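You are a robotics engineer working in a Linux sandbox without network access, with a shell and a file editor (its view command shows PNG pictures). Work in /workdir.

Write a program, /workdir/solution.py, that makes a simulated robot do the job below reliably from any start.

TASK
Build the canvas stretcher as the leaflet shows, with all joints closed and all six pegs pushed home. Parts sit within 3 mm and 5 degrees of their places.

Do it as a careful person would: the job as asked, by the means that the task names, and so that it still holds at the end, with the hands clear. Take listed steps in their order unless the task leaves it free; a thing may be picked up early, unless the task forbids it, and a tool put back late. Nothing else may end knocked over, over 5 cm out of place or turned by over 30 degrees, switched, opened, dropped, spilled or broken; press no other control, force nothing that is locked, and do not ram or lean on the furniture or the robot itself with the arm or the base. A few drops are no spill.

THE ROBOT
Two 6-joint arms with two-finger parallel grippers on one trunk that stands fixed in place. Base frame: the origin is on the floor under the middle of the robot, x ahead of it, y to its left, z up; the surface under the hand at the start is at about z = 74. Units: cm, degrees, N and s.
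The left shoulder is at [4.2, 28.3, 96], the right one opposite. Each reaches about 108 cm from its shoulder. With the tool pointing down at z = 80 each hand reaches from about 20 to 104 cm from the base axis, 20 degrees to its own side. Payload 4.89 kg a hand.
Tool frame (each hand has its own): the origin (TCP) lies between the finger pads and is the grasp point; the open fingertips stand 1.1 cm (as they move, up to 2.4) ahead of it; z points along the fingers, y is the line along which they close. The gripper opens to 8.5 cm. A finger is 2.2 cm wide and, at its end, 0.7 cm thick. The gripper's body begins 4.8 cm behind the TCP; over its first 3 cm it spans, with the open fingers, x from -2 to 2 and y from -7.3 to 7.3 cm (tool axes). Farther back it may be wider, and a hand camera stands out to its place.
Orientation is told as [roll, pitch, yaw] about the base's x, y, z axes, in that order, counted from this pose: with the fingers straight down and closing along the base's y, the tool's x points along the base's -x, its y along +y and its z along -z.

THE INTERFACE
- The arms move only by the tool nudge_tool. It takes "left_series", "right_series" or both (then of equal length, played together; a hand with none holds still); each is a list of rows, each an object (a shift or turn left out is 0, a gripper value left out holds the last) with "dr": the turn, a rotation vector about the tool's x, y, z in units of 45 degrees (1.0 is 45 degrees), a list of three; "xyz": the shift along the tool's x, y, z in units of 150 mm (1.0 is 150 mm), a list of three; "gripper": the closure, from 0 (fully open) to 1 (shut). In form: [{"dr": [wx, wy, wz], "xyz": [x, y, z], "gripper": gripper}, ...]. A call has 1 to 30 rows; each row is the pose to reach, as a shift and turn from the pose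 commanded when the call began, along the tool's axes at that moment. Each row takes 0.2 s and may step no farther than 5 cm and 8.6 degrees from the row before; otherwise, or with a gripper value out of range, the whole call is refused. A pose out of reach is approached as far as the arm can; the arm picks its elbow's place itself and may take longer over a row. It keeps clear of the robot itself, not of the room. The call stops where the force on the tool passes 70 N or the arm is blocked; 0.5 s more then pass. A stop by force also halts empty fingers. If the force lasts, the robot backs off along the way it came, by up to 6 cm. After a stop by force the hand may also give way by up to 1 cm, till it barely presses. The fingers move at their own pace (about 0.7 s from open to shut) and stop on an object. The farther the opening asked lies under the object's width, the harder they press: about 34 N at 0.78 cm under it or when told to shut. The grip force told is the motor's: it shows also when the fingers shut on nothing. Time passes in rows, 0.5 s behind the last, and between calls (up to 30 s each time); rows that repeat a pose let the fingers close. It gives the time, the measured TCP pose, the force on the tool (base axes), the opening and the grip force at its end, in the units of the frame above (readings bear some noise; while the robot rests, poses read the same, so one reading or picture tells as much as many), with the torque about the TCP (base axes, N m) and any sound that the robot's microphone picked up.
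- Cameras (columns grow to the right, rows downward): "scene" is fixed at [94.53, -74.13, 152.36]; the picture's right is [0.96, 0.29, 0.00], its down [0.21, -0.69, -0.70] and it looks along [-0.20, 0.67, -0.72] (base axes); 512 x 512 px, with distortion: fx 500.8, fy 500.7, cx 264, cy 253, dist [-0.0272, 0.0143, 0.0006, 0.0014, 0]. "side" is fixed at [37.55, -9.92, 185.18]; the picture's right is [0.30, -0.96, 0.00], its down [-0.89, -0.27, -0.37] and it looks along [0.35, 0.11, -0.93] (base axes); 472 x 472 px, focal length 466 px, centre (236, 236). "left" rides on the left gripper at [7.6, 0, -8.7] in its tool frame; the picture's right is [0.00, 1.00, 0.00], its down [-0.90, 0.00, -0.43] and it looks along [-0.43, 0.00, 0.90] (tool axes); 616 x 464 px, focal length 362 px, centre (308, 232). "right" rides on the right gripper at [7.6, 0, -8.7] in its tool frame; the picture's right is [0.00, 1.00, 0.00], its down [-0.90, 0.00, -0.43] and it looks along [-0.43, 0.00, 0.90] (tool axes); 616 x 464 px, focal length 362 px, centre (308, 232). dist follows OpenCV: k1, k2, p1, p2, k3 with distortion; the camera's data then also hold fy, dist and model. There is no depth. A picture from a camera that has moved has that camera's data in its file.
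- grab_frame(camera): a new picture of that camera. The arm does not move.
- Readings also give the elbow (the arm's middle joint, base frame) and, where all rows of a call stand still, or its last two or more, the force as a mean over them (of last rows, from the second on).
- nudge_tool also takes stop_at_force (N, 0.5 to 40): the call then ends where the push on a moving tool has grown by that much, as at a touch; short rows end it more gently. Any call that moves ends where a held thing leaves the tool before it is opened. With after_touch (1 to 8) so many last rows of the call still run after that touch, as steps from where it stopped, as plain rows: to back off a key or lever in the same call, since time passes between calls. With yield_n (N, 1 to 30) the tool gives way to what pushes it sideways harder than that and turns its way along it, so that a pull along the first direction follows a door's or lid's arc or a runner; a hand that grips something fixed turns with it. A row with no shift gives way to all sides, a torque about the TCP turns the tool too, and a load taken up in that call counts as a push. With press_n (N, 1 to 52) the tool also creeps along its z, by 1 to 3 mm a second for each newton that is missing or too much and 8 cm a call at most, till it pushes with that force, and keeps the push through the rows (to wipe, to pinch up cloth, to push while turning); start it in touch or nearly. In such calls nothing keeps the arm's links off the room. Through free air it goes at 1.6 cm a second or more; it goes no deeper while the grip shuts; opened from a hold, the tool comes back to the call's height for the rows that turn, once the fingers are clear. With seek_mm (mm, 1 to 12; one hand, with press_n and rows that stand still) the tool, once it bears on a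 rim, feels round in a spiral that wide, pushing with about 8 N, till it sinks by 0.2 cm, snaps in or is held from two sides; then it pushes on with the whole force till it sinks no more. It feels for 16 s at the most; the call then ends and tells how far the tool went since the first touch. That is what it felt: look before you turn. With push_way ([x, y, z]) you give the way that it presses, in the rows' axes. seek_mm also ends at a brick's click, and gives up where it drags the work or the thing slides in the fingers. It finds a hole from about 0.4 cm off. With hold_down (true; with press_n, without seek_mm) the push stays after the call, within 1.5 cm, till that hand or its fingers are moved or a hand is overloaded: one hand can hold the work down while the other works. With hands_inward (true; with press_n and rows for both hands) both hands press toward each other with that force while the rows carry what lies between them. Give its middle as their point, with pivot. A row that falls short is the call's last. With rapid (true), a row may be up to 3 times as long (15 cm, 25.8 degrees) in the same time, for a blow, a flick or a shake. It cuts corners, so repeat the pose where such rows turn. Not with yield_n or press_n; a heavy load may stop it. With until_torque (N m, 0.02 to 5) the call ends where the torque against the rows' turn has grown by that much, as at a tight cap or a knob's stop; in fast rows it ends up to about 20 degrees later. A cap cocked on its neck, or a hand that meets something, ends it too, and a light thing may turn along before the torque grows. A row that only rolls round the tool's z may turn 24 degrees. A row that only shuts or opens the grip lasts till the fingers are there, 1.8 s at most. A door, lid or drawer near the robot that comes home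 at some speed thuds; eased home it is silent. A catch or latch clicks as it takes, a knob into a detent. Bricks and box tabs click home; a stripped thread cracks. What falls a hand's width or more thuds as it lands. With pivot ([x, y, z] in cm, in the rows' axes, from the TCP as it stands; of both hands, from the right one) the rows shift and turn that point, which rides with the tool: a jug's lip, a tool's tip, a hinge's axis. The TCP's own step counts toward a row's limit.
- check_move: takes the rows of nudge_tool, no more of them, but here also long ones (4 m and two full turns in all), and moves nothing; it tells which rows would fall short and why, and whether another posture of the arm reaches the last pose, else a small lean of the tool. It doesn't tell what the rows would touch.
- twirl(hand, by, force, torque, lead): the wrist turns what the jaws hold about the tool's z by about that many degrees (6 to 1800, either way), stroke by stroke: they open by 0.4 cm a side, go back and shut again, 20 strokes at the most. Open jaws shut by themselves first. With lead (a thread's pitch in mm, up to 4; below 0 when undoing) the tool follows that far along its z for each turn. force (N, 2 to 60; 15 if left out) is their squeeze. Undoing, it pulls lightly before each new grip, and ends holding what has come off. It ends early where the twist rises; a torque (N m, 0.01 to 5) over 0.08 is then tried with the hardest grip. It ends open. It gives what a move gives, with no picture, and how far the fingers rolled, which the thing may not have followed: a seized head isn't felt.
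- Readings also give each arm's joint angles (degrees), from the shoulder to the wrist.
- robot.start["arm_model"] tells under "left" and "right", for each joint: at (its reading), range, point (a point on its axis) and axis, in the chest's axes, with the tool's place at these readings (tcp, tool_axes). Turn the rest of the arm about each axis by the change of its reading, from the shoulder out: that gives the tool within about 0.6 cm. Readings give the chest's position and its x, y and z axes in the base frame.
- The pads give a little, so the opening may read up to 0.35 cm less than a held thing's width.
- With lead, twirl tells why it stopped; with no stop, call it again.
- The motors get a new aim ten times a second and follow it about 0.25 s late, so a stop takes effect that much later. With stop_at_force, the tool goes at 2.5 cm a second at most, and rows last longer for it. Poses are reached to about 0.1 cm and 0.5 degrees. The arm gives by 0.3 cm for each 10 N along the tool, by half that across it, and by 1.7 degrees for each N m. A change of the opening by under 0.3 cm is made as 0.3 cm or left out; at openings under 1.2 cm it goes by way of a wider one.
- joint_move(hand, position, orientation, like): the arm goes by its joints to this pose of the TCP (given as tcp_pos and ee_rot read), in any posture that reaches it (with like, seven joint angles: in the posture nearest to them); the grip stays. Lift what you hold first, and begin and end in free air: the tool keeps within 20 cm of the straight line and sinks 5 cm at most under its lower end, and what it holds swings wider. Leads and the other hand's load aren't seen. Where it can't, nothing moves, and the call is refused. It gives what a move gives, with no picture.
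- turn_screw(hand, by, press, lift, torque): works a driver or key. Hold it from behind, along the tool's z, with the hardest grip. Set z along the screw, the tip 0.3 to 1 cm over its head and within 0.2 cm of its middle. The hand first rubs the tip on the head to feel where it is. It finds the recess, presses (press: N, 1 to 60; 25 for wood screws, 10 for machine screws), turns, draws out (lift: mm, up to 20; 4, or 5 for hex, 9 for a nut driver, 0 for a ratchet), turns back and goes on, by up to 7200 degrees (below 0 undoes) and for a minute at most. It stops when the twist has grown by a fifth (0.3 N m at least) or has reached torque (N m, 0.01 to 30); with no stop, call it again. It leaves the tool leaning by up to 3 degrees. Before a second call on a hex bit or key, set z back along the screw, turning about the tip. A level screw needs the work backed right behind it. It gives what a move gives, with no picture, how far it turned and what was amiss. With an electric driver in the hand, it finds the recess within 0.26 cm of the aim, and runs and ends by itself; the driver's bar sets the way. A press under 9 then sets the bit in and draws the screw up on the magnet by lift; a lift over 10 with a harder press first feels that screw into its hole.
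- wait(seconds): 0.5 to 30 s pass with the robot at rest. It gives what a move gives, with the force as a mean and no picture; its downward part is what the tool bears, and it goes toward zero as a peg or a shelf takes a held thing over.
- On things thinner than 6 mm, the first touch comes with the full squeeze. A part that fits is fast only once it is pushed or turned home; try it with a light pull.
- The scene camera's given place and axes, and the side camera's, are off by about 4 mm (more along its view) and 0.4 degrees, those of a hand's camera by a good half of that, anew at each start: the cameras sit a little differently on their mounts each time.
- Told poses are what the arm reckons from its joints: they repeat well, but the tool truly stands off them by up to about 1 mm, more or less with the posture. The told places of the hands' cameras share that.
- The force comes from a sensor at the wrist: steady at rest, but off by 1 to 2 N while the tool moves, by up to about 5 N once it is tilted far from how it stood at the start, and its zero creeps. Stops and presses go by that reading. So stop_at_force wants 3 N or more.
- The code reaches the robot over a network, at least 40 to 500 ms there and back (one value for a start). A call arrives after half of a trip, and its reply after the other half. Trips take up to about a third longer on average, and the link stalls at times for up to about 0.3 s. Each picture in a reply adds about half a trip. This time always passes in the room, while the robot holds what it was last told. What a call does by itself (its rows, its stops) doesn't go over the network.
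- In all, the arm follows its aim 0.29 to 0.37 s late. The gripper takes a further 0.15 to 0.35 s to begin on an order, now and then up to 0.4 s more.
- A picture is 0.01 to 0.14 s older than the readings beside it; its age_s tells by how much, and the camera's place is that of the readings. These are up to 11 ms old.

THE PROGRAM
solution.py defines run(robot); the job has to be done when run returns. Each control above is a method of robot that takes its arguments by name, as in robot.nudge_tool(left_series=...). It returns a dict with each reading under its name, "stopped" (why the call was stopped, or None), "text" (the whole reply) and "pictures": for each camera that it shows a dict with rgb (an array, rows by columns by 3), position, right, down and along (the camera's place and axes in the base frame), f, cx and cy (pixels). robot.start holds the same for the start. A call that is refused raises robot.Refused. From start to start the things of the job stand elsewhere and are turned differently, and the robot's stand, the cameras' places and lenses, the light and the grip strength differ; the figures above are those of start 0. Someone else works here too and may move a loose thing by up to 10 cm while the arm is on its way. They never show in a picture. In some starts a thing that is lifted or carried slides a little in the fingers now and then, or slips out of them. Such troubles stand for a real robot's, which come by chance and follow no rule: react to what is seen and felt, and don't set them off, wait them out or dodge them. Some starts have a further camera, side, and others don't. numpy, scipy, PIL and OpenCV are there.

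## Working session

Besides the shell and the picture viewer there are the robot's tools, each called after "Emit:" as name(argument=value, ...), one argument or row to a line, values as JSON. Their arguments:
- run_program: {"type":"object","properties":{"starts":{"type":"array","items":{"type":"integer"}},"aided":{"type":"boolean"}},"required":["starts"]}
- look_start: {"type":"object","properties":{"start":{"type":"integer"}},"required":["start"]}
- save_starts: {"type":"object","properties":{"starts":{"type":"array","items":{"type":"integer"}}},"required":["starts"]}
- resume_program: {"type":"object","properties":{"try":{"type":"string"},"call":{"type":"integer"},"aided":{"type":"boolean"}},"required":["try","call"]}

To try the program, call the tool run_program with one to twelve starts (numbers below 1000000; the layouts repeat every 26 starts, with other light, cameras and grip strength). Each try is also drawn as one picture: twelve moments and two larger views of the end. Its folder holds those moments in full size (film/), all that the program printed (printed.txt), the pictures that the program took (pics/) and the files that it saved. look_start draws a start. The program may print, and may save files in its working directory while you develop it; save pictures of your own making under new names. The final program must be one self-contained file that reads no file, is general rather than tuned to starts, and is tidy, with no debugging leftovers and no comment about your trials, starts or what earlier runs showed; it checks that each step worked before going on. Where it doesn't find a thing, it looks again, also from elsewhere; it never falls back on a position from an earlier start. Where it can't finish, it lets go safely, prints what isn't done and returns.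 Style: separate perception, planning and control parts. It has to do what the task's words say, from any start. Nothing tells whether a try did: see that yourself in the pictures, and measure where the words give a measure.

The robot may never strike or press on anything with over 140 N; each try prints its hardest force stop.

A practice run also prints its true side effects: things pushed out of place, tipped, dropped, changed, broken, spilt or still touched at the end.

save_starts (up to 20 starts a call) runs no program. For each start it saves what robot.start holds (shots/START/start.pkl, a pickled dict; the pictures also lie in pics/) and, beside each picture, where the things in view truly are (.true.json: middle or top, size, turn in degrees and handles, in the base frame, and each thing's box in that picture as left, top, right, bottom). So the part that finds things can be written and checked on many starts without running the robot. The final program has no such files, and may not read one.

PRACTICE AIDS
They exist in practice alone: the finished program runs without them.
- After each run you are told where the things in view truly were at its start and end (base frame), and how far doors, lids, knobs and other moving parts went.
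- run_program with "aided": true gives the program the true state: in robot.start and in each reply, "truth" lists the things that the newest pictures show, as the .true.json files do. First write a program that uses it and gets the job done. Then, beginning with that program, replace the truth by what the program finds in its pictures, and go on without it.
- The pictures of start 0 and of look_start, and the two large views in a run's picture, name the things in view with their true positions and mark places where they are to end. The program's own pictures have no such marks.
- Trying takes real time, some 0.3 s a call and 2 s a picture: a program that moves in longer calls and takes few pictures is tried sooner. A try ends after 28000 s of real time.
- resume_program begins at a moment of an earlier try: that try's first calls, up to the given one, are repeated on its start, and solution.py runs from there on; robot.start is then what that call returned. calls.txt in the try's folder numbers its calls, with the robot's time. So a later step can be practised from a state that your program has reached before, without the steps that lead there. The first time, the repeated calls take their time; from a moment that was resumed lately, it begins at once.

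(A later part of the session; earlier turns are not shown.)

Emit:
run_program(
  starts=[4,9,10,11,12,19],
  aided=true,
)

```text
start 4: the program ran to its end; ended at 4600 s after 2486 calls; force stops 0; side effects: none; picture: runs/014_start4/film.png
truly, at the start (base frame, cm): long stretcher bar middle [84.0, -25.0, 75.8], turned -90.0 degrees; short stretcher bar middle [68.8, 21.5, 75.8], turned -91.0 degrees; short stretcher bar middle [78.6, 30.0, 75.8], turned -88.0 degrees; short stretcher bar middle [97.5, 32.4, 75.8], turned -122.0 degrees; stretcher peg middle [95.9, -31.4, 76.3], turned -97.0 degrees; stretcher peg middle [94.3, -51.3, 74.7], turned -90.0 degrees; stretcher peg middle [74.9, -41.0, 76.3], turned 151.0 degrees; stretcher peg middle [70.9, -9.9, 76.3], turned 82.0 degrees; stretcher peg middle [87.5, -48.9, 74.7], turned 29.0 degrees; stretcher peg middle [86.2, -29.1, 76.3], turned 154.0 degrees; long stretcher bar middle [82.2, -2.4, 75.8], turned 29.0 degrees
truly, at the end (base frame, cm): long stretcher bar middle [84.0, -31.8, 75.8], turned -90.0 degrees; short stretcher bar middle [97.2, -21.4, 75.8], turned -90.0 degrees; short stretcher bar middle [84.1, -16.7, 76.2], turned -91.0 degrees; short stretcher bar middle [97.5, 32.4, 75.8], turned -122.0 degrees; stretcher peg middle [90.0, -35.4, 76.4], turned -89.0 degrees; stretcher peg middle [81.8, -16.3, 75.5], turned 127.0 degrees; stretcher peg middle [78.0, -40.5, 76.4], turned 150.0 degrees; stretcher peg middle [78.0, -35.5, 76.4], turned 60.0 degrees; stretcher peg middle [84.0, -40.5, 76.4], turned -46.0 degrees; stretcher peg middle [84.1, -35.5, 76.4], turned 150.0 degrees; long stretcher bar middle [83.9, 2.4, 75.8], turned 90.0 degrees
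y 
2429 < survey #328 
          peg rack[84.05 -38.06 76.60 yaw 0.16]
          long bar[83.91 2.42 75.80 yaw 0.02]
          long bar[83.99 -31.78 75.80 yaw 0.12]
          short bar[84.15 -16.75 76.23 yaw 89.44 p -0.0 r 13.3]
          short bar[97.42 32.36 75.80 yaw 57.66]
          short bar[97.22 -21.40 75.80 yaw 90.46]
          [ 81.2 -16.5  76.3]/180 [ 84.  -40.5  76.4]/0 [ 84.1 -35.6  76.4]/0 [ 78.  -40.6  76.4]/0 [ 90.  -35.5  76.4]/0 [ 78.  -35.5  76.4]/0
2429 > stow_peg peg[[ 81.22 -16.52  76.3 ] axis [ 0.  0. -1.]]
2429   > set_peg peg rack[ 90.054 -40.546  76.6  ]
2429   > lay_out_peg peg[[ 81.22 -16.52  76.3 ] axis [ 0.  0. -1.]]
2433     < inspect #330 right peg [[ 81.82 -16.28  75.6 ] axis [-0.91 -0.41  0.  ]] err [0.02 0.02 0.1 ] tilt 77
Looking again: a peg cannot be taken as it lies
2433 > recover 
2435 > survey 
2457 < survey #340 
          peg rack[84.01 -38.04 76.60 yaw 0.15]
          long bar[83.93 2.44 75.80 yaw 0.04]
          long bar[83.95 -31.77 75.80 yaw 0.13]
          short bar[84.14 -16.75 76.25 yaw 89.36 p 0.1 r 13.0]
          short bar[97.46 32.36 75.80 yaw 57.65]
          short bar[97.21 -21.40 75.80 yaw 90.24]
          [ 84.1 -35.6  76.4]/0 [ 81.7 -16.4  75.6]/90 [ 78.  -35.5  76.4]/0 [ 90.  -35.5  76.4]/0 [ 84.  -40.5  76.4]/0 [ 78.  -40.6  76.4]/0
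2457 > stow_peg peg[[ 81.71 -16.4   75.6 ] axis [-0.94 -0.34  0.  ]]
2457   > set_peg peg rack[ 90.017 -40.523  76.6  ]
2457   > lay_out_peg peg[[ 81.71 -16.4   75.6 ] axis [-0.94 -0.34  0.  ]]
2461     < inspect #342 right peg [[ 81.76 -16.28  75.7 ] axis [-0.92 -0.4   0.04]] err [-0.04  0.02  0.2 ] tilt 77
Looking again: a peg cannot be taken as it lies
Stopped: a peg cannot be taken as it lies. Not done: 2 short bars to join, the second long bar to join, 6 pegs to push home.
2461 > recover 
2464 > survey 
2485 < survey #352 
          peg rack[83.98 -38.04 76.60 yaw 0.10]
          long bar[83.88 2.48 75.80 yaw 0.01]
          long bar[83.96 -31.76 75.80 yaw 0.07]
          short bar[84.15 -16.75 76.18 yaw 89.35 p -0.0 r 13.8]
          short bar[97.42 32.36 75.80 yaw 57.65]
          short bar[97.21 -21.41 75.80 yaw 90.34]
          [ 84.1 -35.5  76.4]/0 [ 84.  -40.5  76.4]/0 [ 81.7 -16.4  75.6]/90 [ 90.  -35.5  76.4]/0 [ 77.9 -35.5  76.4]/0 [ 78.  -40.5  76.4]/0
2485 A [-0.01 1.78 75.80 yaw -0.03] rack [83.98 -38.04 76.60 yaw 0.10] gaps {1: 0.034} [False, False, False, False, False, False]
2486 real time 3569 pictures 352 {'pic': 163, 'move': 3184} cpu 201 MB 235

start 9: the program ran to its end; ended at 762 s after 380 calls; force stops 0; side effects: none; picture: runs/014_start9/film.png
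truly, at the start (base frame, cm): long stretcher bar middle [73.5, -7.9, 75.8], turned 69.0 degrees; short stretcher bar middle [62.1, 30.0, 75.5], turned -90.0 degrees; short stretcher bar middle [77.9, 32.1, 75.8], turned -82.0 degrees; short stretcher bar middle [92.7, 35.6, 75.8], turned 47.0 degrees; stretcher peg middle [70.0, -30.6, 76.3], turned 45.0 degrees; stretcher peg middle [89.5, -35.4, 76.3], turned -47.0 degrees; stretcher peg middle [74.3, -30.4, 76.3], turned 114.0 degrees; stretcher peg middle [90.1, -44.1, 76.3], turned -147.0 degrees; stretcher peg middle [93.6, -40.1, 76.3], turned -51.0 degrees; stretcher peg middle [66.7, -19.2, 76.3], turned 159.0 degrees; long stretcher bar middle [79.0, 10.0, 75.8], turned -90.0 degrees; stretcher work board middle [79.0, -1.0, 75.3], turned -90.0 degrees
truly, at the end (base frame, cm): long stretcher bar middle [79.0, -31.8, 75.8], turned 90.0 degrees; short stretcher bar middle [62.1, 30.0, 75.5], turned -90.0 degrees; short stretcher bar middle [92.2, -21.5, 75.8], turned -90.0 degrees; short stretcher bar middle [92.7, 35.6, 75.8], turned 47.0 degrees; stretcher peg middle [73.0, -40.5, 76.4], turned 30.0 degrees; stretcher peg middle [79.0, -40.5, 76.4], turned -49.0 degrees; stretcher peg middle [73.0, -35.5, 76.4], turned 121.0 degrees; stretcher peg middle [85.0, -35.5, 76.4], turned -151.0 degrees; stretcher peg middle [85.0, -40.5, 76.4], turned -60.0 degrees; stretcher peg middle [79.0, -35.5, 76.4], turned 150.0 degrees; long stretcher bar middle [76.0, 3.0, 75.8], turned -89.0 degrees; stretcher work board middle [79.0, -1.0, 75.3], turned -90.0 degrees
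-37.93 76.60 yaw 0.04] gaps {1: -0.006}
 326 > seat_first [72.33 -31.69 75.80 yaw -0.06][78.99 -31.70 75.80 yaw 0.04]
 328   < inspect #77 right long bar [72.33 -31.68 75.80 yaw -0.03] err [ 0.03  0.12 -0.  ] tilt 0
 339   < take #78 right w 3.4 open 5.4 cost 5.1 at [ 60.87 -31.69  77.48] yaw -0 lean 0 F [-0.4  0.2  0.6]
 349   < review #80 A [-0.07 1.75 75.80 yaw -0.09] rack [79.02 -37.99 76.60 yaw 0.19] gaps {1: 0.027}
 349 > bring short bar[62.11 30.03 75.15 yaw 90.20 p -0.4 r -24.5]
 353   < inspect #82 right short bar [62.08 30.05 75.50 yaw 90.11 p -0.0 r -24.4] err [-0.02  0.05  0.  ] tilt 23
 354   · right {} SHORT dF [-0.1 -0.8  0.4] miss [ 0.988 -0.881  1.094] w 4.44 
Looking again: the right arm was stopped on its way: None
 354 > recover 
 356 > survey 
 357   · right {} SHORT dF [-0.1 -0.2 -0.3] miss [ 12.904  83.212 -22.53 ] w 5.44 
Looking again: the right arm was stopped on its way: None
 357 > recover 
 359 > survey 
 360   · right {} SHORT dF [-0.2 -0.2  0.2] miss [ 12.904  83.212 -22.54 ] w 6.44 
Looking again: the right arm was stopped on its way: None
 360 > recover 
 362 > survey 
 363   · right {} SHORT dF [-0.1 -0.2  0.3] miss [ 12.904  83.212 -22.54 ] w 7.44 
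Looking again: the right arm was stopped on its way: None
 363 > recover 
 365 > survey 
 366   · right {} SHORT dF [ 0.2 -0.1  0.5] miss [ 12.904  83.212 -22.54 ] w 8.44 
Looking again: the right arm was stopped on its way: None
 366 > recover 
 368 > survey 
 369   · right {} SHORT dF [-0.4 -0.1 -0.1] miss [ 12.904  83.212 -22.54 ] w 8.44 
Looking again: the right arm was stopped on its way: None
 369 > recover 
 371 > survey 
 372   · right {} SHORT dF [-0.2  0.1  0. ] miss [ 12.904  83.212 -22.54 ] w 8.44 
Looking again: the right arm was stopped on its way: None
 372 > recover 
 374 > survey 
 375   · right {} SHORT dF [ 0.3 -0.5  0.3] miss [ 12.904  83.212 -22.54 ] w 8.44 
Looking again: the right arm was stopped on its way: None
Stopped: the right arm was stopped on its way: None. Not done: 2 short bars to join, the second long bar to join, 6 pegs to push home.
 375 > recover 
 378 · right {} SHORT dF [ 0.2  0.3 -0.1] miss [ 12.904  83.212 -22.54 ] w 8.44 
 378 > survey 
 379   · right {} SHORT dF [-0.2 -0.1  0. ] miss [ 12.904  83.212 -22.54 ] w 8.44 
 379 END SURVEY the right arm was stopped on its way: None
 380 · right {} SHORT dF [ 0.4  0.  -0.4] miss [ 12.904  83.212 -22.54 ] w 8.44 
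 380 real time 722 pictures 82 {'pic': 38, 'move': 540} cpu 109 MB 235

start 10: the program ran to its end; ended at 1245 s after 567 calls; force stops 0; side effects: none; picture: runs/014_start10/film.png
truly, at the start (base frame, cm): long stretcher bar middle [38.7, -68.9, 75.8], turned -152.0 degrees; short stretcher bar middle [78.7, -20.3, 75.8], turned -147.0 degrees; short stretcher bar middle [79.9, -31.8, 75.8], turned -135.0 degrees; short stretcher bar middle [88.8, -35.7, 75.8], turned -139.0 degrees; stretcher peg middle [45.7, -61.2, 76.3], turned 80.0 degrees; stretcher peg middle [41.0, -59.0, 76.3], turned -107.0 degrees; stretcher peg middle [21.5, -70.8, 76.3], turned -111.0 degrees; stretcher peg middle [39.3, -52.9, 76.3], turned -70.0 degrees; stretcher peg middle [28.8, -70.5, 76.3], turned -135.0 degrees; stretcher peg middle [44.3, -53.7, 76.3], turned 177.0 degrees; long stretcher bar middle [61.5, -48.8, 75.8], turned -111.0 degrees
truly, at the end (base frame, cm): long stretcher bar middle [37.0, -74.8, 75.8], turned -135.0 degrees; short stretcher bar middle [38.3, -54.8, 75.8], turned -135.0 degrees; short stretcher bar middle [53.7, -76.7, 75.8], turned -134.0 degrees; short stretcher bar middle [44.4, -67.6, 75.8], turned -135.0 degrees; stretcher peg middle [38.6, -81.6, 76.4], turned 70.0 degrees; stretcher peg middle [30.1, -73.1, 76.4], turned -135.0 degrees; stretcher peg middle [30.7, -81.0, 76.4], turned -104.0 degrees; stretcher peg middle [26.6, -76.7, 76.4], turned -126.0 degrees; stretcher peg middle [35.1, -85.2, 76.4], turned -135.0 degrees; stretcher peg middle [34.3, -77.4, 76.4], turned 150.0 degrees; long stretcher bar middle [61.3, -50.6, 75.8], turned -135.0 degrees
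 76.60 yaw -44.94]
          long bar[61.24 -50.57 75.80 yaw -45.34]
          long bar[37.03 -74.81 75.80 yaw -45.27]
          short bar[38.24 -54.84 75.80 yaw 44.93]
          short bar[44.37 -67.58 75.80 yaw 44.70]
          short bar[53.67 -76.73 75.80 yaw 45.90]
          [ 34.3 -77.5  76.4]/0 [ 35.  -85.3  76.4]/0 [ 30.  -73.2  76.4]/0 [ 38.6 -81.7  76.4]/0 [ 26.5 -76.8  76.4]/0 [ 30.7 -81.1  76.4]/0
 492 > join_short -1
Looking again: a short bar cannot be gripped before its mortise
 494 > recover 
 496 > survey 
 516 < survey #125 
          peg rack[32.54 -79.22 76.60 yaw -45.01]
          long bar[61.25 -50.58 75.80 yaw -45.37]
          long bar[37.01 -74.82 75.80 yaw -45.27]
          short bar[38.25 -54.84 75.80 yaw 44.86]
          short bar[44.37 -67.58 75.80 yaw 44.72]
          short bar[53.68 -76.73 75.80 yaw 45.85]
          [ 34.3 -77.5  76.4]/0 [ 35.  -85.3  76.4]/0 [ 26.6 -76.7  76.4]/0 [ 30.  -73.2  76.4]/0 [ 30.7 -81.   76.4]/0 [ 38.5 -81.7  76.4]/0
 516 > join_short -1
Looking again: a short bar cannot be gripped before its mortise
 519 > recover 
 521 > survey 
 541 < survey #136 
          peg rack[32.54 -79.23 76.60 yaw -45.01]
          long bar[61.24 -50.58 75.80 yaw -45.35]
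          long bar[37.02 -74.82 75.80 yaw -45.29]
          short bar[38.22 -54.84 75.80 yaw 44.93]
          short bar[53.68 -76.72 75.80 yaw 45.79]
          short bar[44.36 -67.57 75.80 yaw 44.71]
          [ 34.3 -77.5  76.4]/0 [ 38.5 -81.7  76.4]/0 [ 30.  -73.2  76.4]/0 [ 35.  -85.3  76.4]/0 [ 26.6 -76.8  76.4]/0 [ 30.6 -81.1  76.4]/0
 541 > join_short -1
Looking again: a short bar cannot be gripped before its mortise
Stopped: a short bar cannot be gripped before its mortise. Not done: 1 short bars to join, the second long bar to join, 6 pegs to push home.
 543 > recover 
 546 > survey 
 566 < survey #147 
          peg rack[32.53 -79.22 76.60 yaw -44.96]
          long bar[61.24 -50.60 75.80 yaw -45.33]
          long bar[37.02 -74.80 75.80 yaw -45.27]
          short bar[38.26 -54.84 75.80 yaw 44.87]
          short bar[44.36 -67.58 75.80 yaw 44.65]
          short bar[53.67 -76.73 75.80 yaw 45.80]
          [ 34.3 -77.5  76.4]/0 [ 35.1 -85.2  76.4]/0 [ 38.6 -81.7  76.4]/0 [ 30.  -73.2  76.4]/0 [ 26.6 -76.7  76.4]/0 [ 30.7 -81.   76.4]/0
 566 A [0.05 1.80 75.80 yaw -0.31] rack [32.53 -79.22 76.60 yaw -44.96] gaps {0: 0.003, 1: 0.174} [False, False, False, False, False, False]
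 567 real time 1098 pictures 147 {'pic': 77, 'move': 816} cpu 166 MB 211

start 11: the program ran to its end; ended at 905 s after 416 calls; force stops 0; side effects: none; picture: runs/014_start11/film.png
truly, at the start (base frame, cm): long stretcher bar middle [79.0, -25.0, 75.8], turned -90.0 degrees; short stretcher bar middle [70.5, -0.1, 75.8], turned 18.0 degrees; short stretcher bar middle [81.0, 32.1, 75.8], turned 102.0 degrees; short stretcher bar middle [89.0, 29.0, 75.8], turned -90.0 degrees; stretcher peg middle [87.2, -28.7, 76.3], turned 173.0 degrees; stretcher peg middle [66.5, -39.1, 76.3], turned -168.0 degrees; stretcher peg middle [94.3, -20.1, 76.3], turned 163.0 degrees; stretcher peg middle [73.5, -18.1, 76.3], turned 89.0 degrees; stretcher peg middle [73.7, -29.6, 76.3], turned -10.0 degrees; stretcher peg middle [84.8, -19.1, 76.3], turned 151.0 degrees; long stretcher bar middle [79.0, 10.0, 75.8], turned -90.0 degrees; stretcher work board middle [79.0, -1.0, 75.3], turned -90.0 degrees
truly, at the end (base frame, cm): long stretcher bar middle [79.0, -25.0, 75.8], turned -90.0 degrees; short stretcher bar middle [70.5, -0.1, 75.8], turned 18.0 degrees; short stretcher bar middle [81.0, 32.1, 75.8], turned 102.0 degrees; short stretcher bar middle [89.0, 29.0, 75.8], turned -90.0 degrees; stretcher peg middle [79.0, -35.5, 76.4], turned -179.0 degrees; stretcher peg middle [73.0, -40.5, 76.4], turned -173.0 degrees; stretcher peg middle [85.0, -40.5, 76.4], turned 145.0 degrees; stretcher peg middle [72.3, -29.3, 75.6], turned -38.0 degrees; stretcher peg middle [73.7, -29.6, 76.3], turned -11.0 degrees; stretcher peg middle [85.0, -35.5, 76.4], turned 135.0 degrees; long stretcher bar middle [79.0, 10.0, 75.8], turned -90.0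 degrees
01 75.80 yaw 90.09]
          [ 73.  -40.5  76.4]/0 [ 85.  -35.5  76.4]/0 [ 85.  -40.5  76.4]/0 [ 79.  -35.5  76.4]/0 [ 72.5 -29.6  75.6]/90
 331 > stow_peg peg[[ 72.52 -29.57  75.6 ] axis [0.94 0.34 0.  ]]
 331   > set_peg peg rack
 331   > lay_out_peg peg[[ 72.52 -29.57  75.6 ] axis [0.94 0.34 0.  ]]
Looking again: a peg is not seen where it should be
 335 > recover 
 337 > survey 
 359 < survey #123 
          peg rack[79.02 -37.99 76.60 yaw 0.00]
          long bar[79.00 9.99 75.80 yaw 0.04]
          long bar[79.02 -24.99 75.80 yaw 0.01]
          short bar[70.51 -0.11 75.80 yaw 18.30]
          short bar[80.94 32.09 75.80 yaw 102.14]
          short bar[88.88 28.94 75.80 yaw 90.14]
          [ 85.  -35.5  76.4]/0 [ 85.  -40.6  76.4]/0 [ 73.  -40.6  76.4]/0 [ 79.1 -35.5  76.4]/0 [ 72.5 -29.6  75.6]/90
 359 > stow_peg peg[[ 72.54 -29.6   75.6 ] axis [0.94 0.34 0.  ]]
 359   > set_peg peg rack
 359   > lay_out_peg peg[[ 72.54 -29.6   75.6 ] axis [0.94 0.34 0.  ]]
Looking again: a peg is not seen where it should be
 363 > recover 
 365 > survey 
 387 < survey #135 
          peg rack[78.98 -37.96 76.60 yaw -0.00]
          long bar[79.00 9.99 75.80 yaw -0.00]
          long bar[79.01 -24.97 75.80 yaw -0.04]
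          short bar[70.50 -0.08 75.80 yaw 18.23]
          short bar[88.91 28.95 75.80 yaw 90.02]
          short bar[80.97 32.09 75.80 yaw 102.15]
          [ 85.  -35.5  76.4]/0 [ 79.  -35.5  76.4]/0 [ 84.9 -40.5  76.4]/0 [ 73.  -40.5  76.4]/0 [ 72.5 -29.6  75.6]/90
 387 > stow_peg peg[[ 72.53 -29.57  75.6 ] axis [0.94 0.34 0.  ]]
 387   > set_peg peg rack
 387   > lay_out_peg peg[[ 72.53 -29.57  75.6 ] axis [0.94 0.34 0.  ]]
Looking again: a peg is not seen where it should be
Stopped: a peg is not seen where it should be. Not done: 3 short bars to join, the second long bar to join, 6 pegs to push home.
 391 > recover 
 394 > survey 
 415 < survey #147 
          peg rack[78.99 -37.95 76.60 yaw 0.01]
          long bar[79.00 -24.97 75.80 yaw -0.00]
          long bar[79.00 10.01 75.80 yaw -0.01]
          short bar[70.51 -0.11 75.80 yaw 18.30]
          short bar[80.97 32.07 75.80 yaw 102.04]
          short bar[88.89 28.95 75.80 yaw 90.03]
          [ 85.  -35.5  76.4]/0 [ 73.  -40.5  76.4]/0 [ 85.  -40.5  76.4]/0 [ 79.  -35.4  76.4]/0 [ 72.5 -29.6  75.6]/90
 415 A [0.02 8.48 75.80 yaw -0.01] rack [78.99 -37.95 76.60 yaw 0.01] gaps {} [False, False, False, False, False, False]
 416 real time 798 pictures 147 {'pic': 64, 'move': 515} cpu 182 MB 235

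start 12: the program ran to its end; ended at 3214 s after 1487 calls; force stops 0; side effects: none; picture: runs/014_start12/film.png
truly, at the start (base frame, cm): long stretcher bar middle [94.4, -35.5, 75.8], turned 94.0 degrees; short stretcher bar middle [69.7, -0.1, 75.8], turned 83.0 degrees; short stretcher bar middle [87.3, 8.7, 75.8], turned -91.0 degrees; short stretcher bar middle [94.4, 33.7, 75.8], turned -131.0 degrees; stretcher peg middle [73.9, -35.3, 76.3], turned -46.0 degrees; stretcher peg middle [93.5, -40.5, 76.3], turned -76.0 degrees; stretcher peg middle [67.2, -26.2, 75.4], turned 24.0 degrees; stretcher peg middle [81.2, -57.6, 74.7], turned -174.0 degrees; stretcher peg middle [70.1, -36.6, 76.3], turned 115.0 degrees; stretcher peg middle [69.7, -49.1, 76.3], turned 79.0 degrees; long stretcher bar middle [85.0, -23.1, 75.8], turned -114.0 degrees; stretcher work board middle [84.0, -6.0, 75.3], turned -90.0 degrees
truly, at the end (base frame, cm): long stretcher bar middle [83.9, 19.5, 75.8], turned -90.0 degrees; short stretcher bar middle [83.9, 9.2, 75.8], turned -90.0 degrees; short stretcher bar middle [70.6, 9.0, 75.8], turned 90.0 degrees; short stretcher bar middle [97.3, 9.1, 75.8], turned 90.0 degrees; stretcher peg middle [78.0, -45.5, 76.4], turned -60.0 degrees; stretcher peg middle [97.3, -1.2, 76.5], turned -60.0 degrees; stretcher peg middle [84.0, -1.2, 76.5], turned -29.0 degrees; stretcher peg middle [90.0, -45.5, 76.4], turned 105.0 degrees; stretcher peg middle [70.7, -1.3, 76.5], turned 145.0 degrees; stretcher peg middle [83.9, 19.5, 76.5], turned 107.0 degrees; long stretcher bar middle [84.0, -1.2, 75.8], turned -90.0 degrees
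 90.01 p -0.1 r -15.9]
          [ 90.  -45.5  76.4]/0 [ 84.  -45.5  76.4]/0 [ 78.  -45.5  76.4]/0 [70.8 -1.3 77. ]/0 [83.9 -1.2 76.5]/0 [97.3 -1.1 76.5]/0
1397 > seat_first [83.95 -1.21 75.80 yaw 0.24][77.34 -36.75 75.80 yaw 0.03]
1399   < inspect #385 right long bar [84.00 -1.21 75.80 yaw 0.21] err [ 0.1  -0.01 -0.  ] tilt 0
Looking again: a peg rack is not seen where it should be
1400 > recover 
1402 > survey 
1424 < survey #396 
          peg rack[83.98 -42.99 76.60 yaw 0.09]
          long bar[83.91 19.50 75.80 yaw 0.46]
          long bar[83.97 -1.24 75.80 yaw 0.23]
          short bar[83.96 9.13 75.80 yaw 90.20]
          short bar[97.15 9.13 75.80 yaw 89.99]
          short bar[70.67 9.05 75.80 yaw 90.34]
          [ 84.  -45.5  76.4]/0 [ 90.  -45.5  76.4]/0 [ 78.  -45.5  76.4]/0 [83.9 -1.2 76.5]/0 [70.6 -1.2 76.5]/0 [97.3 -1.1 76.5]/0
1424 > press_peg ('first', 1)
1431   · right {'stop_at_force': 5}  dF [-0.9 -0.1  3.6] miss [ 0.028 -0.034  0.242] w 0.0 
1431   > press 48 at [97.31 -1.21 80.51]
1432     · right {'press_n': 48}  dF [-10.9  -4.   44.3] miss [ 0.018 -0.004  0.152] w 0.0 
1432   < press #396 [97.3  -1.18 80.42] 
1433 > set_peg long bar[83.913 19.5   76.699]
1436   < inspect #397 right peg [[ 84.03 -45.54  76.4 ] axis [-0.  0.  1.]] err [ 0.03 -0.04 -0.  ] tilt 0
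1448   < take #397 right w 1.35 open 3.0 cost 5.5 at [ 83.49 -45.51  79.48] yaw -0 lean 24 F [0.7 0.5 0.2]
1451   held peg #398 tip moved [-0.043  0.013  0.024] axis [ 0.01   0.    -0.004]
1459 > seat_first [83.97 -1.24 75.80 yaw 0.23][83.97 -36.76 75.80 yaw 0.09]
1461   < inspect #399 right long bar [84.02 -1.18 75.80 yaw 0.25] err [ 0.02  0.02 -0.  ] tilt 0
Looking again: a peg rack is not seen where it should be
Stopped: a peg rack is not seen where it should be. Not done: 3 pegs to push home.
1462 > recover 
1465 > survey 
1486 < survey #410 
          peg rack[84.01 -43.00 76.60 yaw 0.09]
          long bar[83.91 19.53 75.80 yaw 0.45]
          long bar[84.02 -1.17 75.80 yaw 0.29]
          short bar[83.95 9.18 75.80 yaw 90.17]
          short bar[70.66 9.11 75.80 yaw 90.31]
          short bar[97.56 9.23 75.43 yaw 90.22 p 0.0 r -18.4]
          [83.9 19.6 76.5]/0 [ 90.  -45.5  76.4]/0 [ 78.1 -45.5  76.4]/0 [97.4 -1.1 76.5]/0 [84.  -1.1 76.5]/0 [70.6 -1.2 76.5]/0
1486 A [0.07 37.33 75.80 yaw 0.20] rack [84.01 -43.00 76.60 yaw 0.09] gaps {0: 0.05, -1: 0.047} [True, True, True, True, False, False]
1487 real time 2782 pictures 410 {'pic': 212, 'move': 2129} cpu 401 MB 235

start 19: the program ran to its end; ended at 2974 s after 1258 calls; force stops 0; side effects: none; picture: runs/014_start19/film.png
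truly, at the start (base frame, cm): long stretcher bar middle [89.0, -25.0, 75.8], turned -90.0 degrees; short stretcher bar middle [79.0, 29.0, 75.8], turned -90.0 degrees; short stretcher bar middle [90.9, 32.1, 75.8], turned 101.0 degrees; short stretcher bar middle [103.1, 27.1, 75.8], turned 93.0 degrees; stretcher peg middle [75.1, -42.1, 76.3], turned -65.0 degrees; stretcher peg middle [83.1, -17.8, 76.3], turned -14.0 degrees; stretcher peg middle [91.2, -13.7, 76.3], turned 18.0 degrees; stretcher peg middle [97.1, -33.1, 76.4], turned 102.0 degrees; stretcher peg middle [85.3, -13.5, 76.3], turned 9.0 degrees; stretcher peg middle [73.5, -33.8, 76.3], turned -78.0 degrees; long stretcher bar middle [88.7, -0.7, 75.8], turned 58.0 degrees; stretcher work board middle [89.0, -1.0, 75.3], turned -90.0 degrees
truly, at the end (base frame, cm): long stretcher bar middle [89.1, 31.2, 75.8], turned 90.0 degrees; short stretcher bar middle [89.1, 20.9, 75.8], turned 90.0 degrees; short stretcher bar middle [102.4, 20.9, 75.8], turned -90.0 degrees; short stretcher bar middle [75.8, 20.9, 75.8], turned -90.0 degrees; stretcher peg middle [89.1, 10.6, 76.5], turned -31.0 degrees; stretcher peg middle [89.1, 31.2, 76.5], turned 157.0 degrees; stretcher peg middle [75.8, 31.2, 76.5], turned 60.0 degrees; stretcher peg middle [95.0, -40.5, 76.4], turned 98.0 degrees; stretcher peg middle [102.4, 31.2, 76.5], turned -175.0 degrees; stretcher peg middle [75.8, 10.6, 76.5], turned -60.0 degrees; long stretcher bar middle [89.1, 10.6, 75.8], turned -90.0 degrees

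1219 > set_peg long bar[102.395  10.508  76.7  ]
1219 > stow_peg peg[[ 95.04 -40.52  76.4 ] axis [-0. -0.  1.]]
1219   > set_peg peg rack
1221     < inspect #327 right peg [[ 95.01 -40.53  76.4 ] axis [-0. -0.  1.]] err [ 0.01 -0.03 -0.  ] tilt 0
1221 > set_peg long bar[102.395  10.508  76.7  ]
1221 > stow_peg peg[[ 95.01 -40.53  76.4 ] axis [-0. -0.  1.]]
1221   > set_peg peg rack
1223     < inspect #328 right peg [[ 95.03 -40.52  76.4 ] axis [-0. -0.  1.]] err [ 0.03 -0.02 -0.  ] tilt 0
1223 > set_peg long bar[102.395  10.508  76.7  ]
1223 > stow_peg peg[[ 95.03 -40.52  76.4 ] axis [-0. -0.  1.]]
1223   > set_peg peg rack
1225     < inspect #329 right peg [[ 95.04 -40.5   76.4 ] axis [-0. -0.  1.]] err [ 0.04 -0.   -0.  ] tilt 0
1225 > set_peg long bar[102.395  10.508  76.7  ]
1225 > stow_peg peg[[ 95.04 -40.5   76.4 ] axis [-0. -0.  1.]]
1225   > set_peg peg rack
1227     < inspect #330 right peg [[ 95.03 -40.54  76.4 ] axis [-0. -0.  1.]] err [ 0.03 -0.04 -0.  ] tilt 0
1227 > set_peg long bar[102.395  10.508  76.7  ]
1227 > stow_peg peg[[ 95.03 -40.54  76.4 ] axis [-0. -0.  1.]]
1227   > set_peg peg rack
1229     < inspect #331 right peg [[ 95.02 -40.51  76.4 ] axis [-0. -0.  1.]] err [ 0.02 -0.01 -0.  ] tilt 0
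1229 > set_peg long bar[102.395  10.508  76.7  ]
1229 > stow_peg peg[[ 95.02 -40.51  76.4 ] axis [-0. -0.  1.]]
1229   > set_peg peg rack
1231     < inspect #332 right peg [[ 95.03 -40.5   76.4 ] axis [-0. -0.  1.]] err [ 0.03  0.   -0.  ] tilt 0
1231 > set_peg long bar[102.395  10.508  76.7  ]
1231 > stow_peg peg[[ 95.03 -40.5   76.4 ] axis [-0. -0.  1.]]
1231   > set_peg peg rack
1233     < inspect #333 right peg [[ 95.03 -40.5   76.4 ] axis [-0. -0.  1.]] err [ 0.03 -0.   -0.  ] tilt 0
Stopped: the work makes no headway. Not done: 4 pegs to push home.
1233 > recover 
1236 > survey 
1257 < survey #343 
          peg rack[89.04 -38.02 76.60 yaw -0.10]
          long bar[88.84 10.69 75.80 yaw -0.17]
          long bar[89.19 31.26 75.80 yaw -0.32]
          short bar[89.01 20.97 75.80 yaw 89.86]
          short bar[76.02 21.03 76.33 yaw 89.75 p 0.4 r -15.0]
          short bar[102.36 21.05 75.31 yaw 90.29 p 0.8 r 3.5]
          [ 95.  -40.6  76.4]/0 [75.8 10.6 76.5]/0 [89.  10.7 76.5]/0 [102.3  31.2  76.5]/0 [89.  31.2 76.5]/0 [75.8 31.3 76.5]/0
1257 A [-0.29 44.21 75.80 yaw -0.07] rack [89.04 -38.02 76.60 yaw -0.10] gaps {0: -0.017} [True, True, False, True, True, True]
1258 real time 3223 pictures 343 {'pic': 160, 'move': 2040} cpu 986 MB 235
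```

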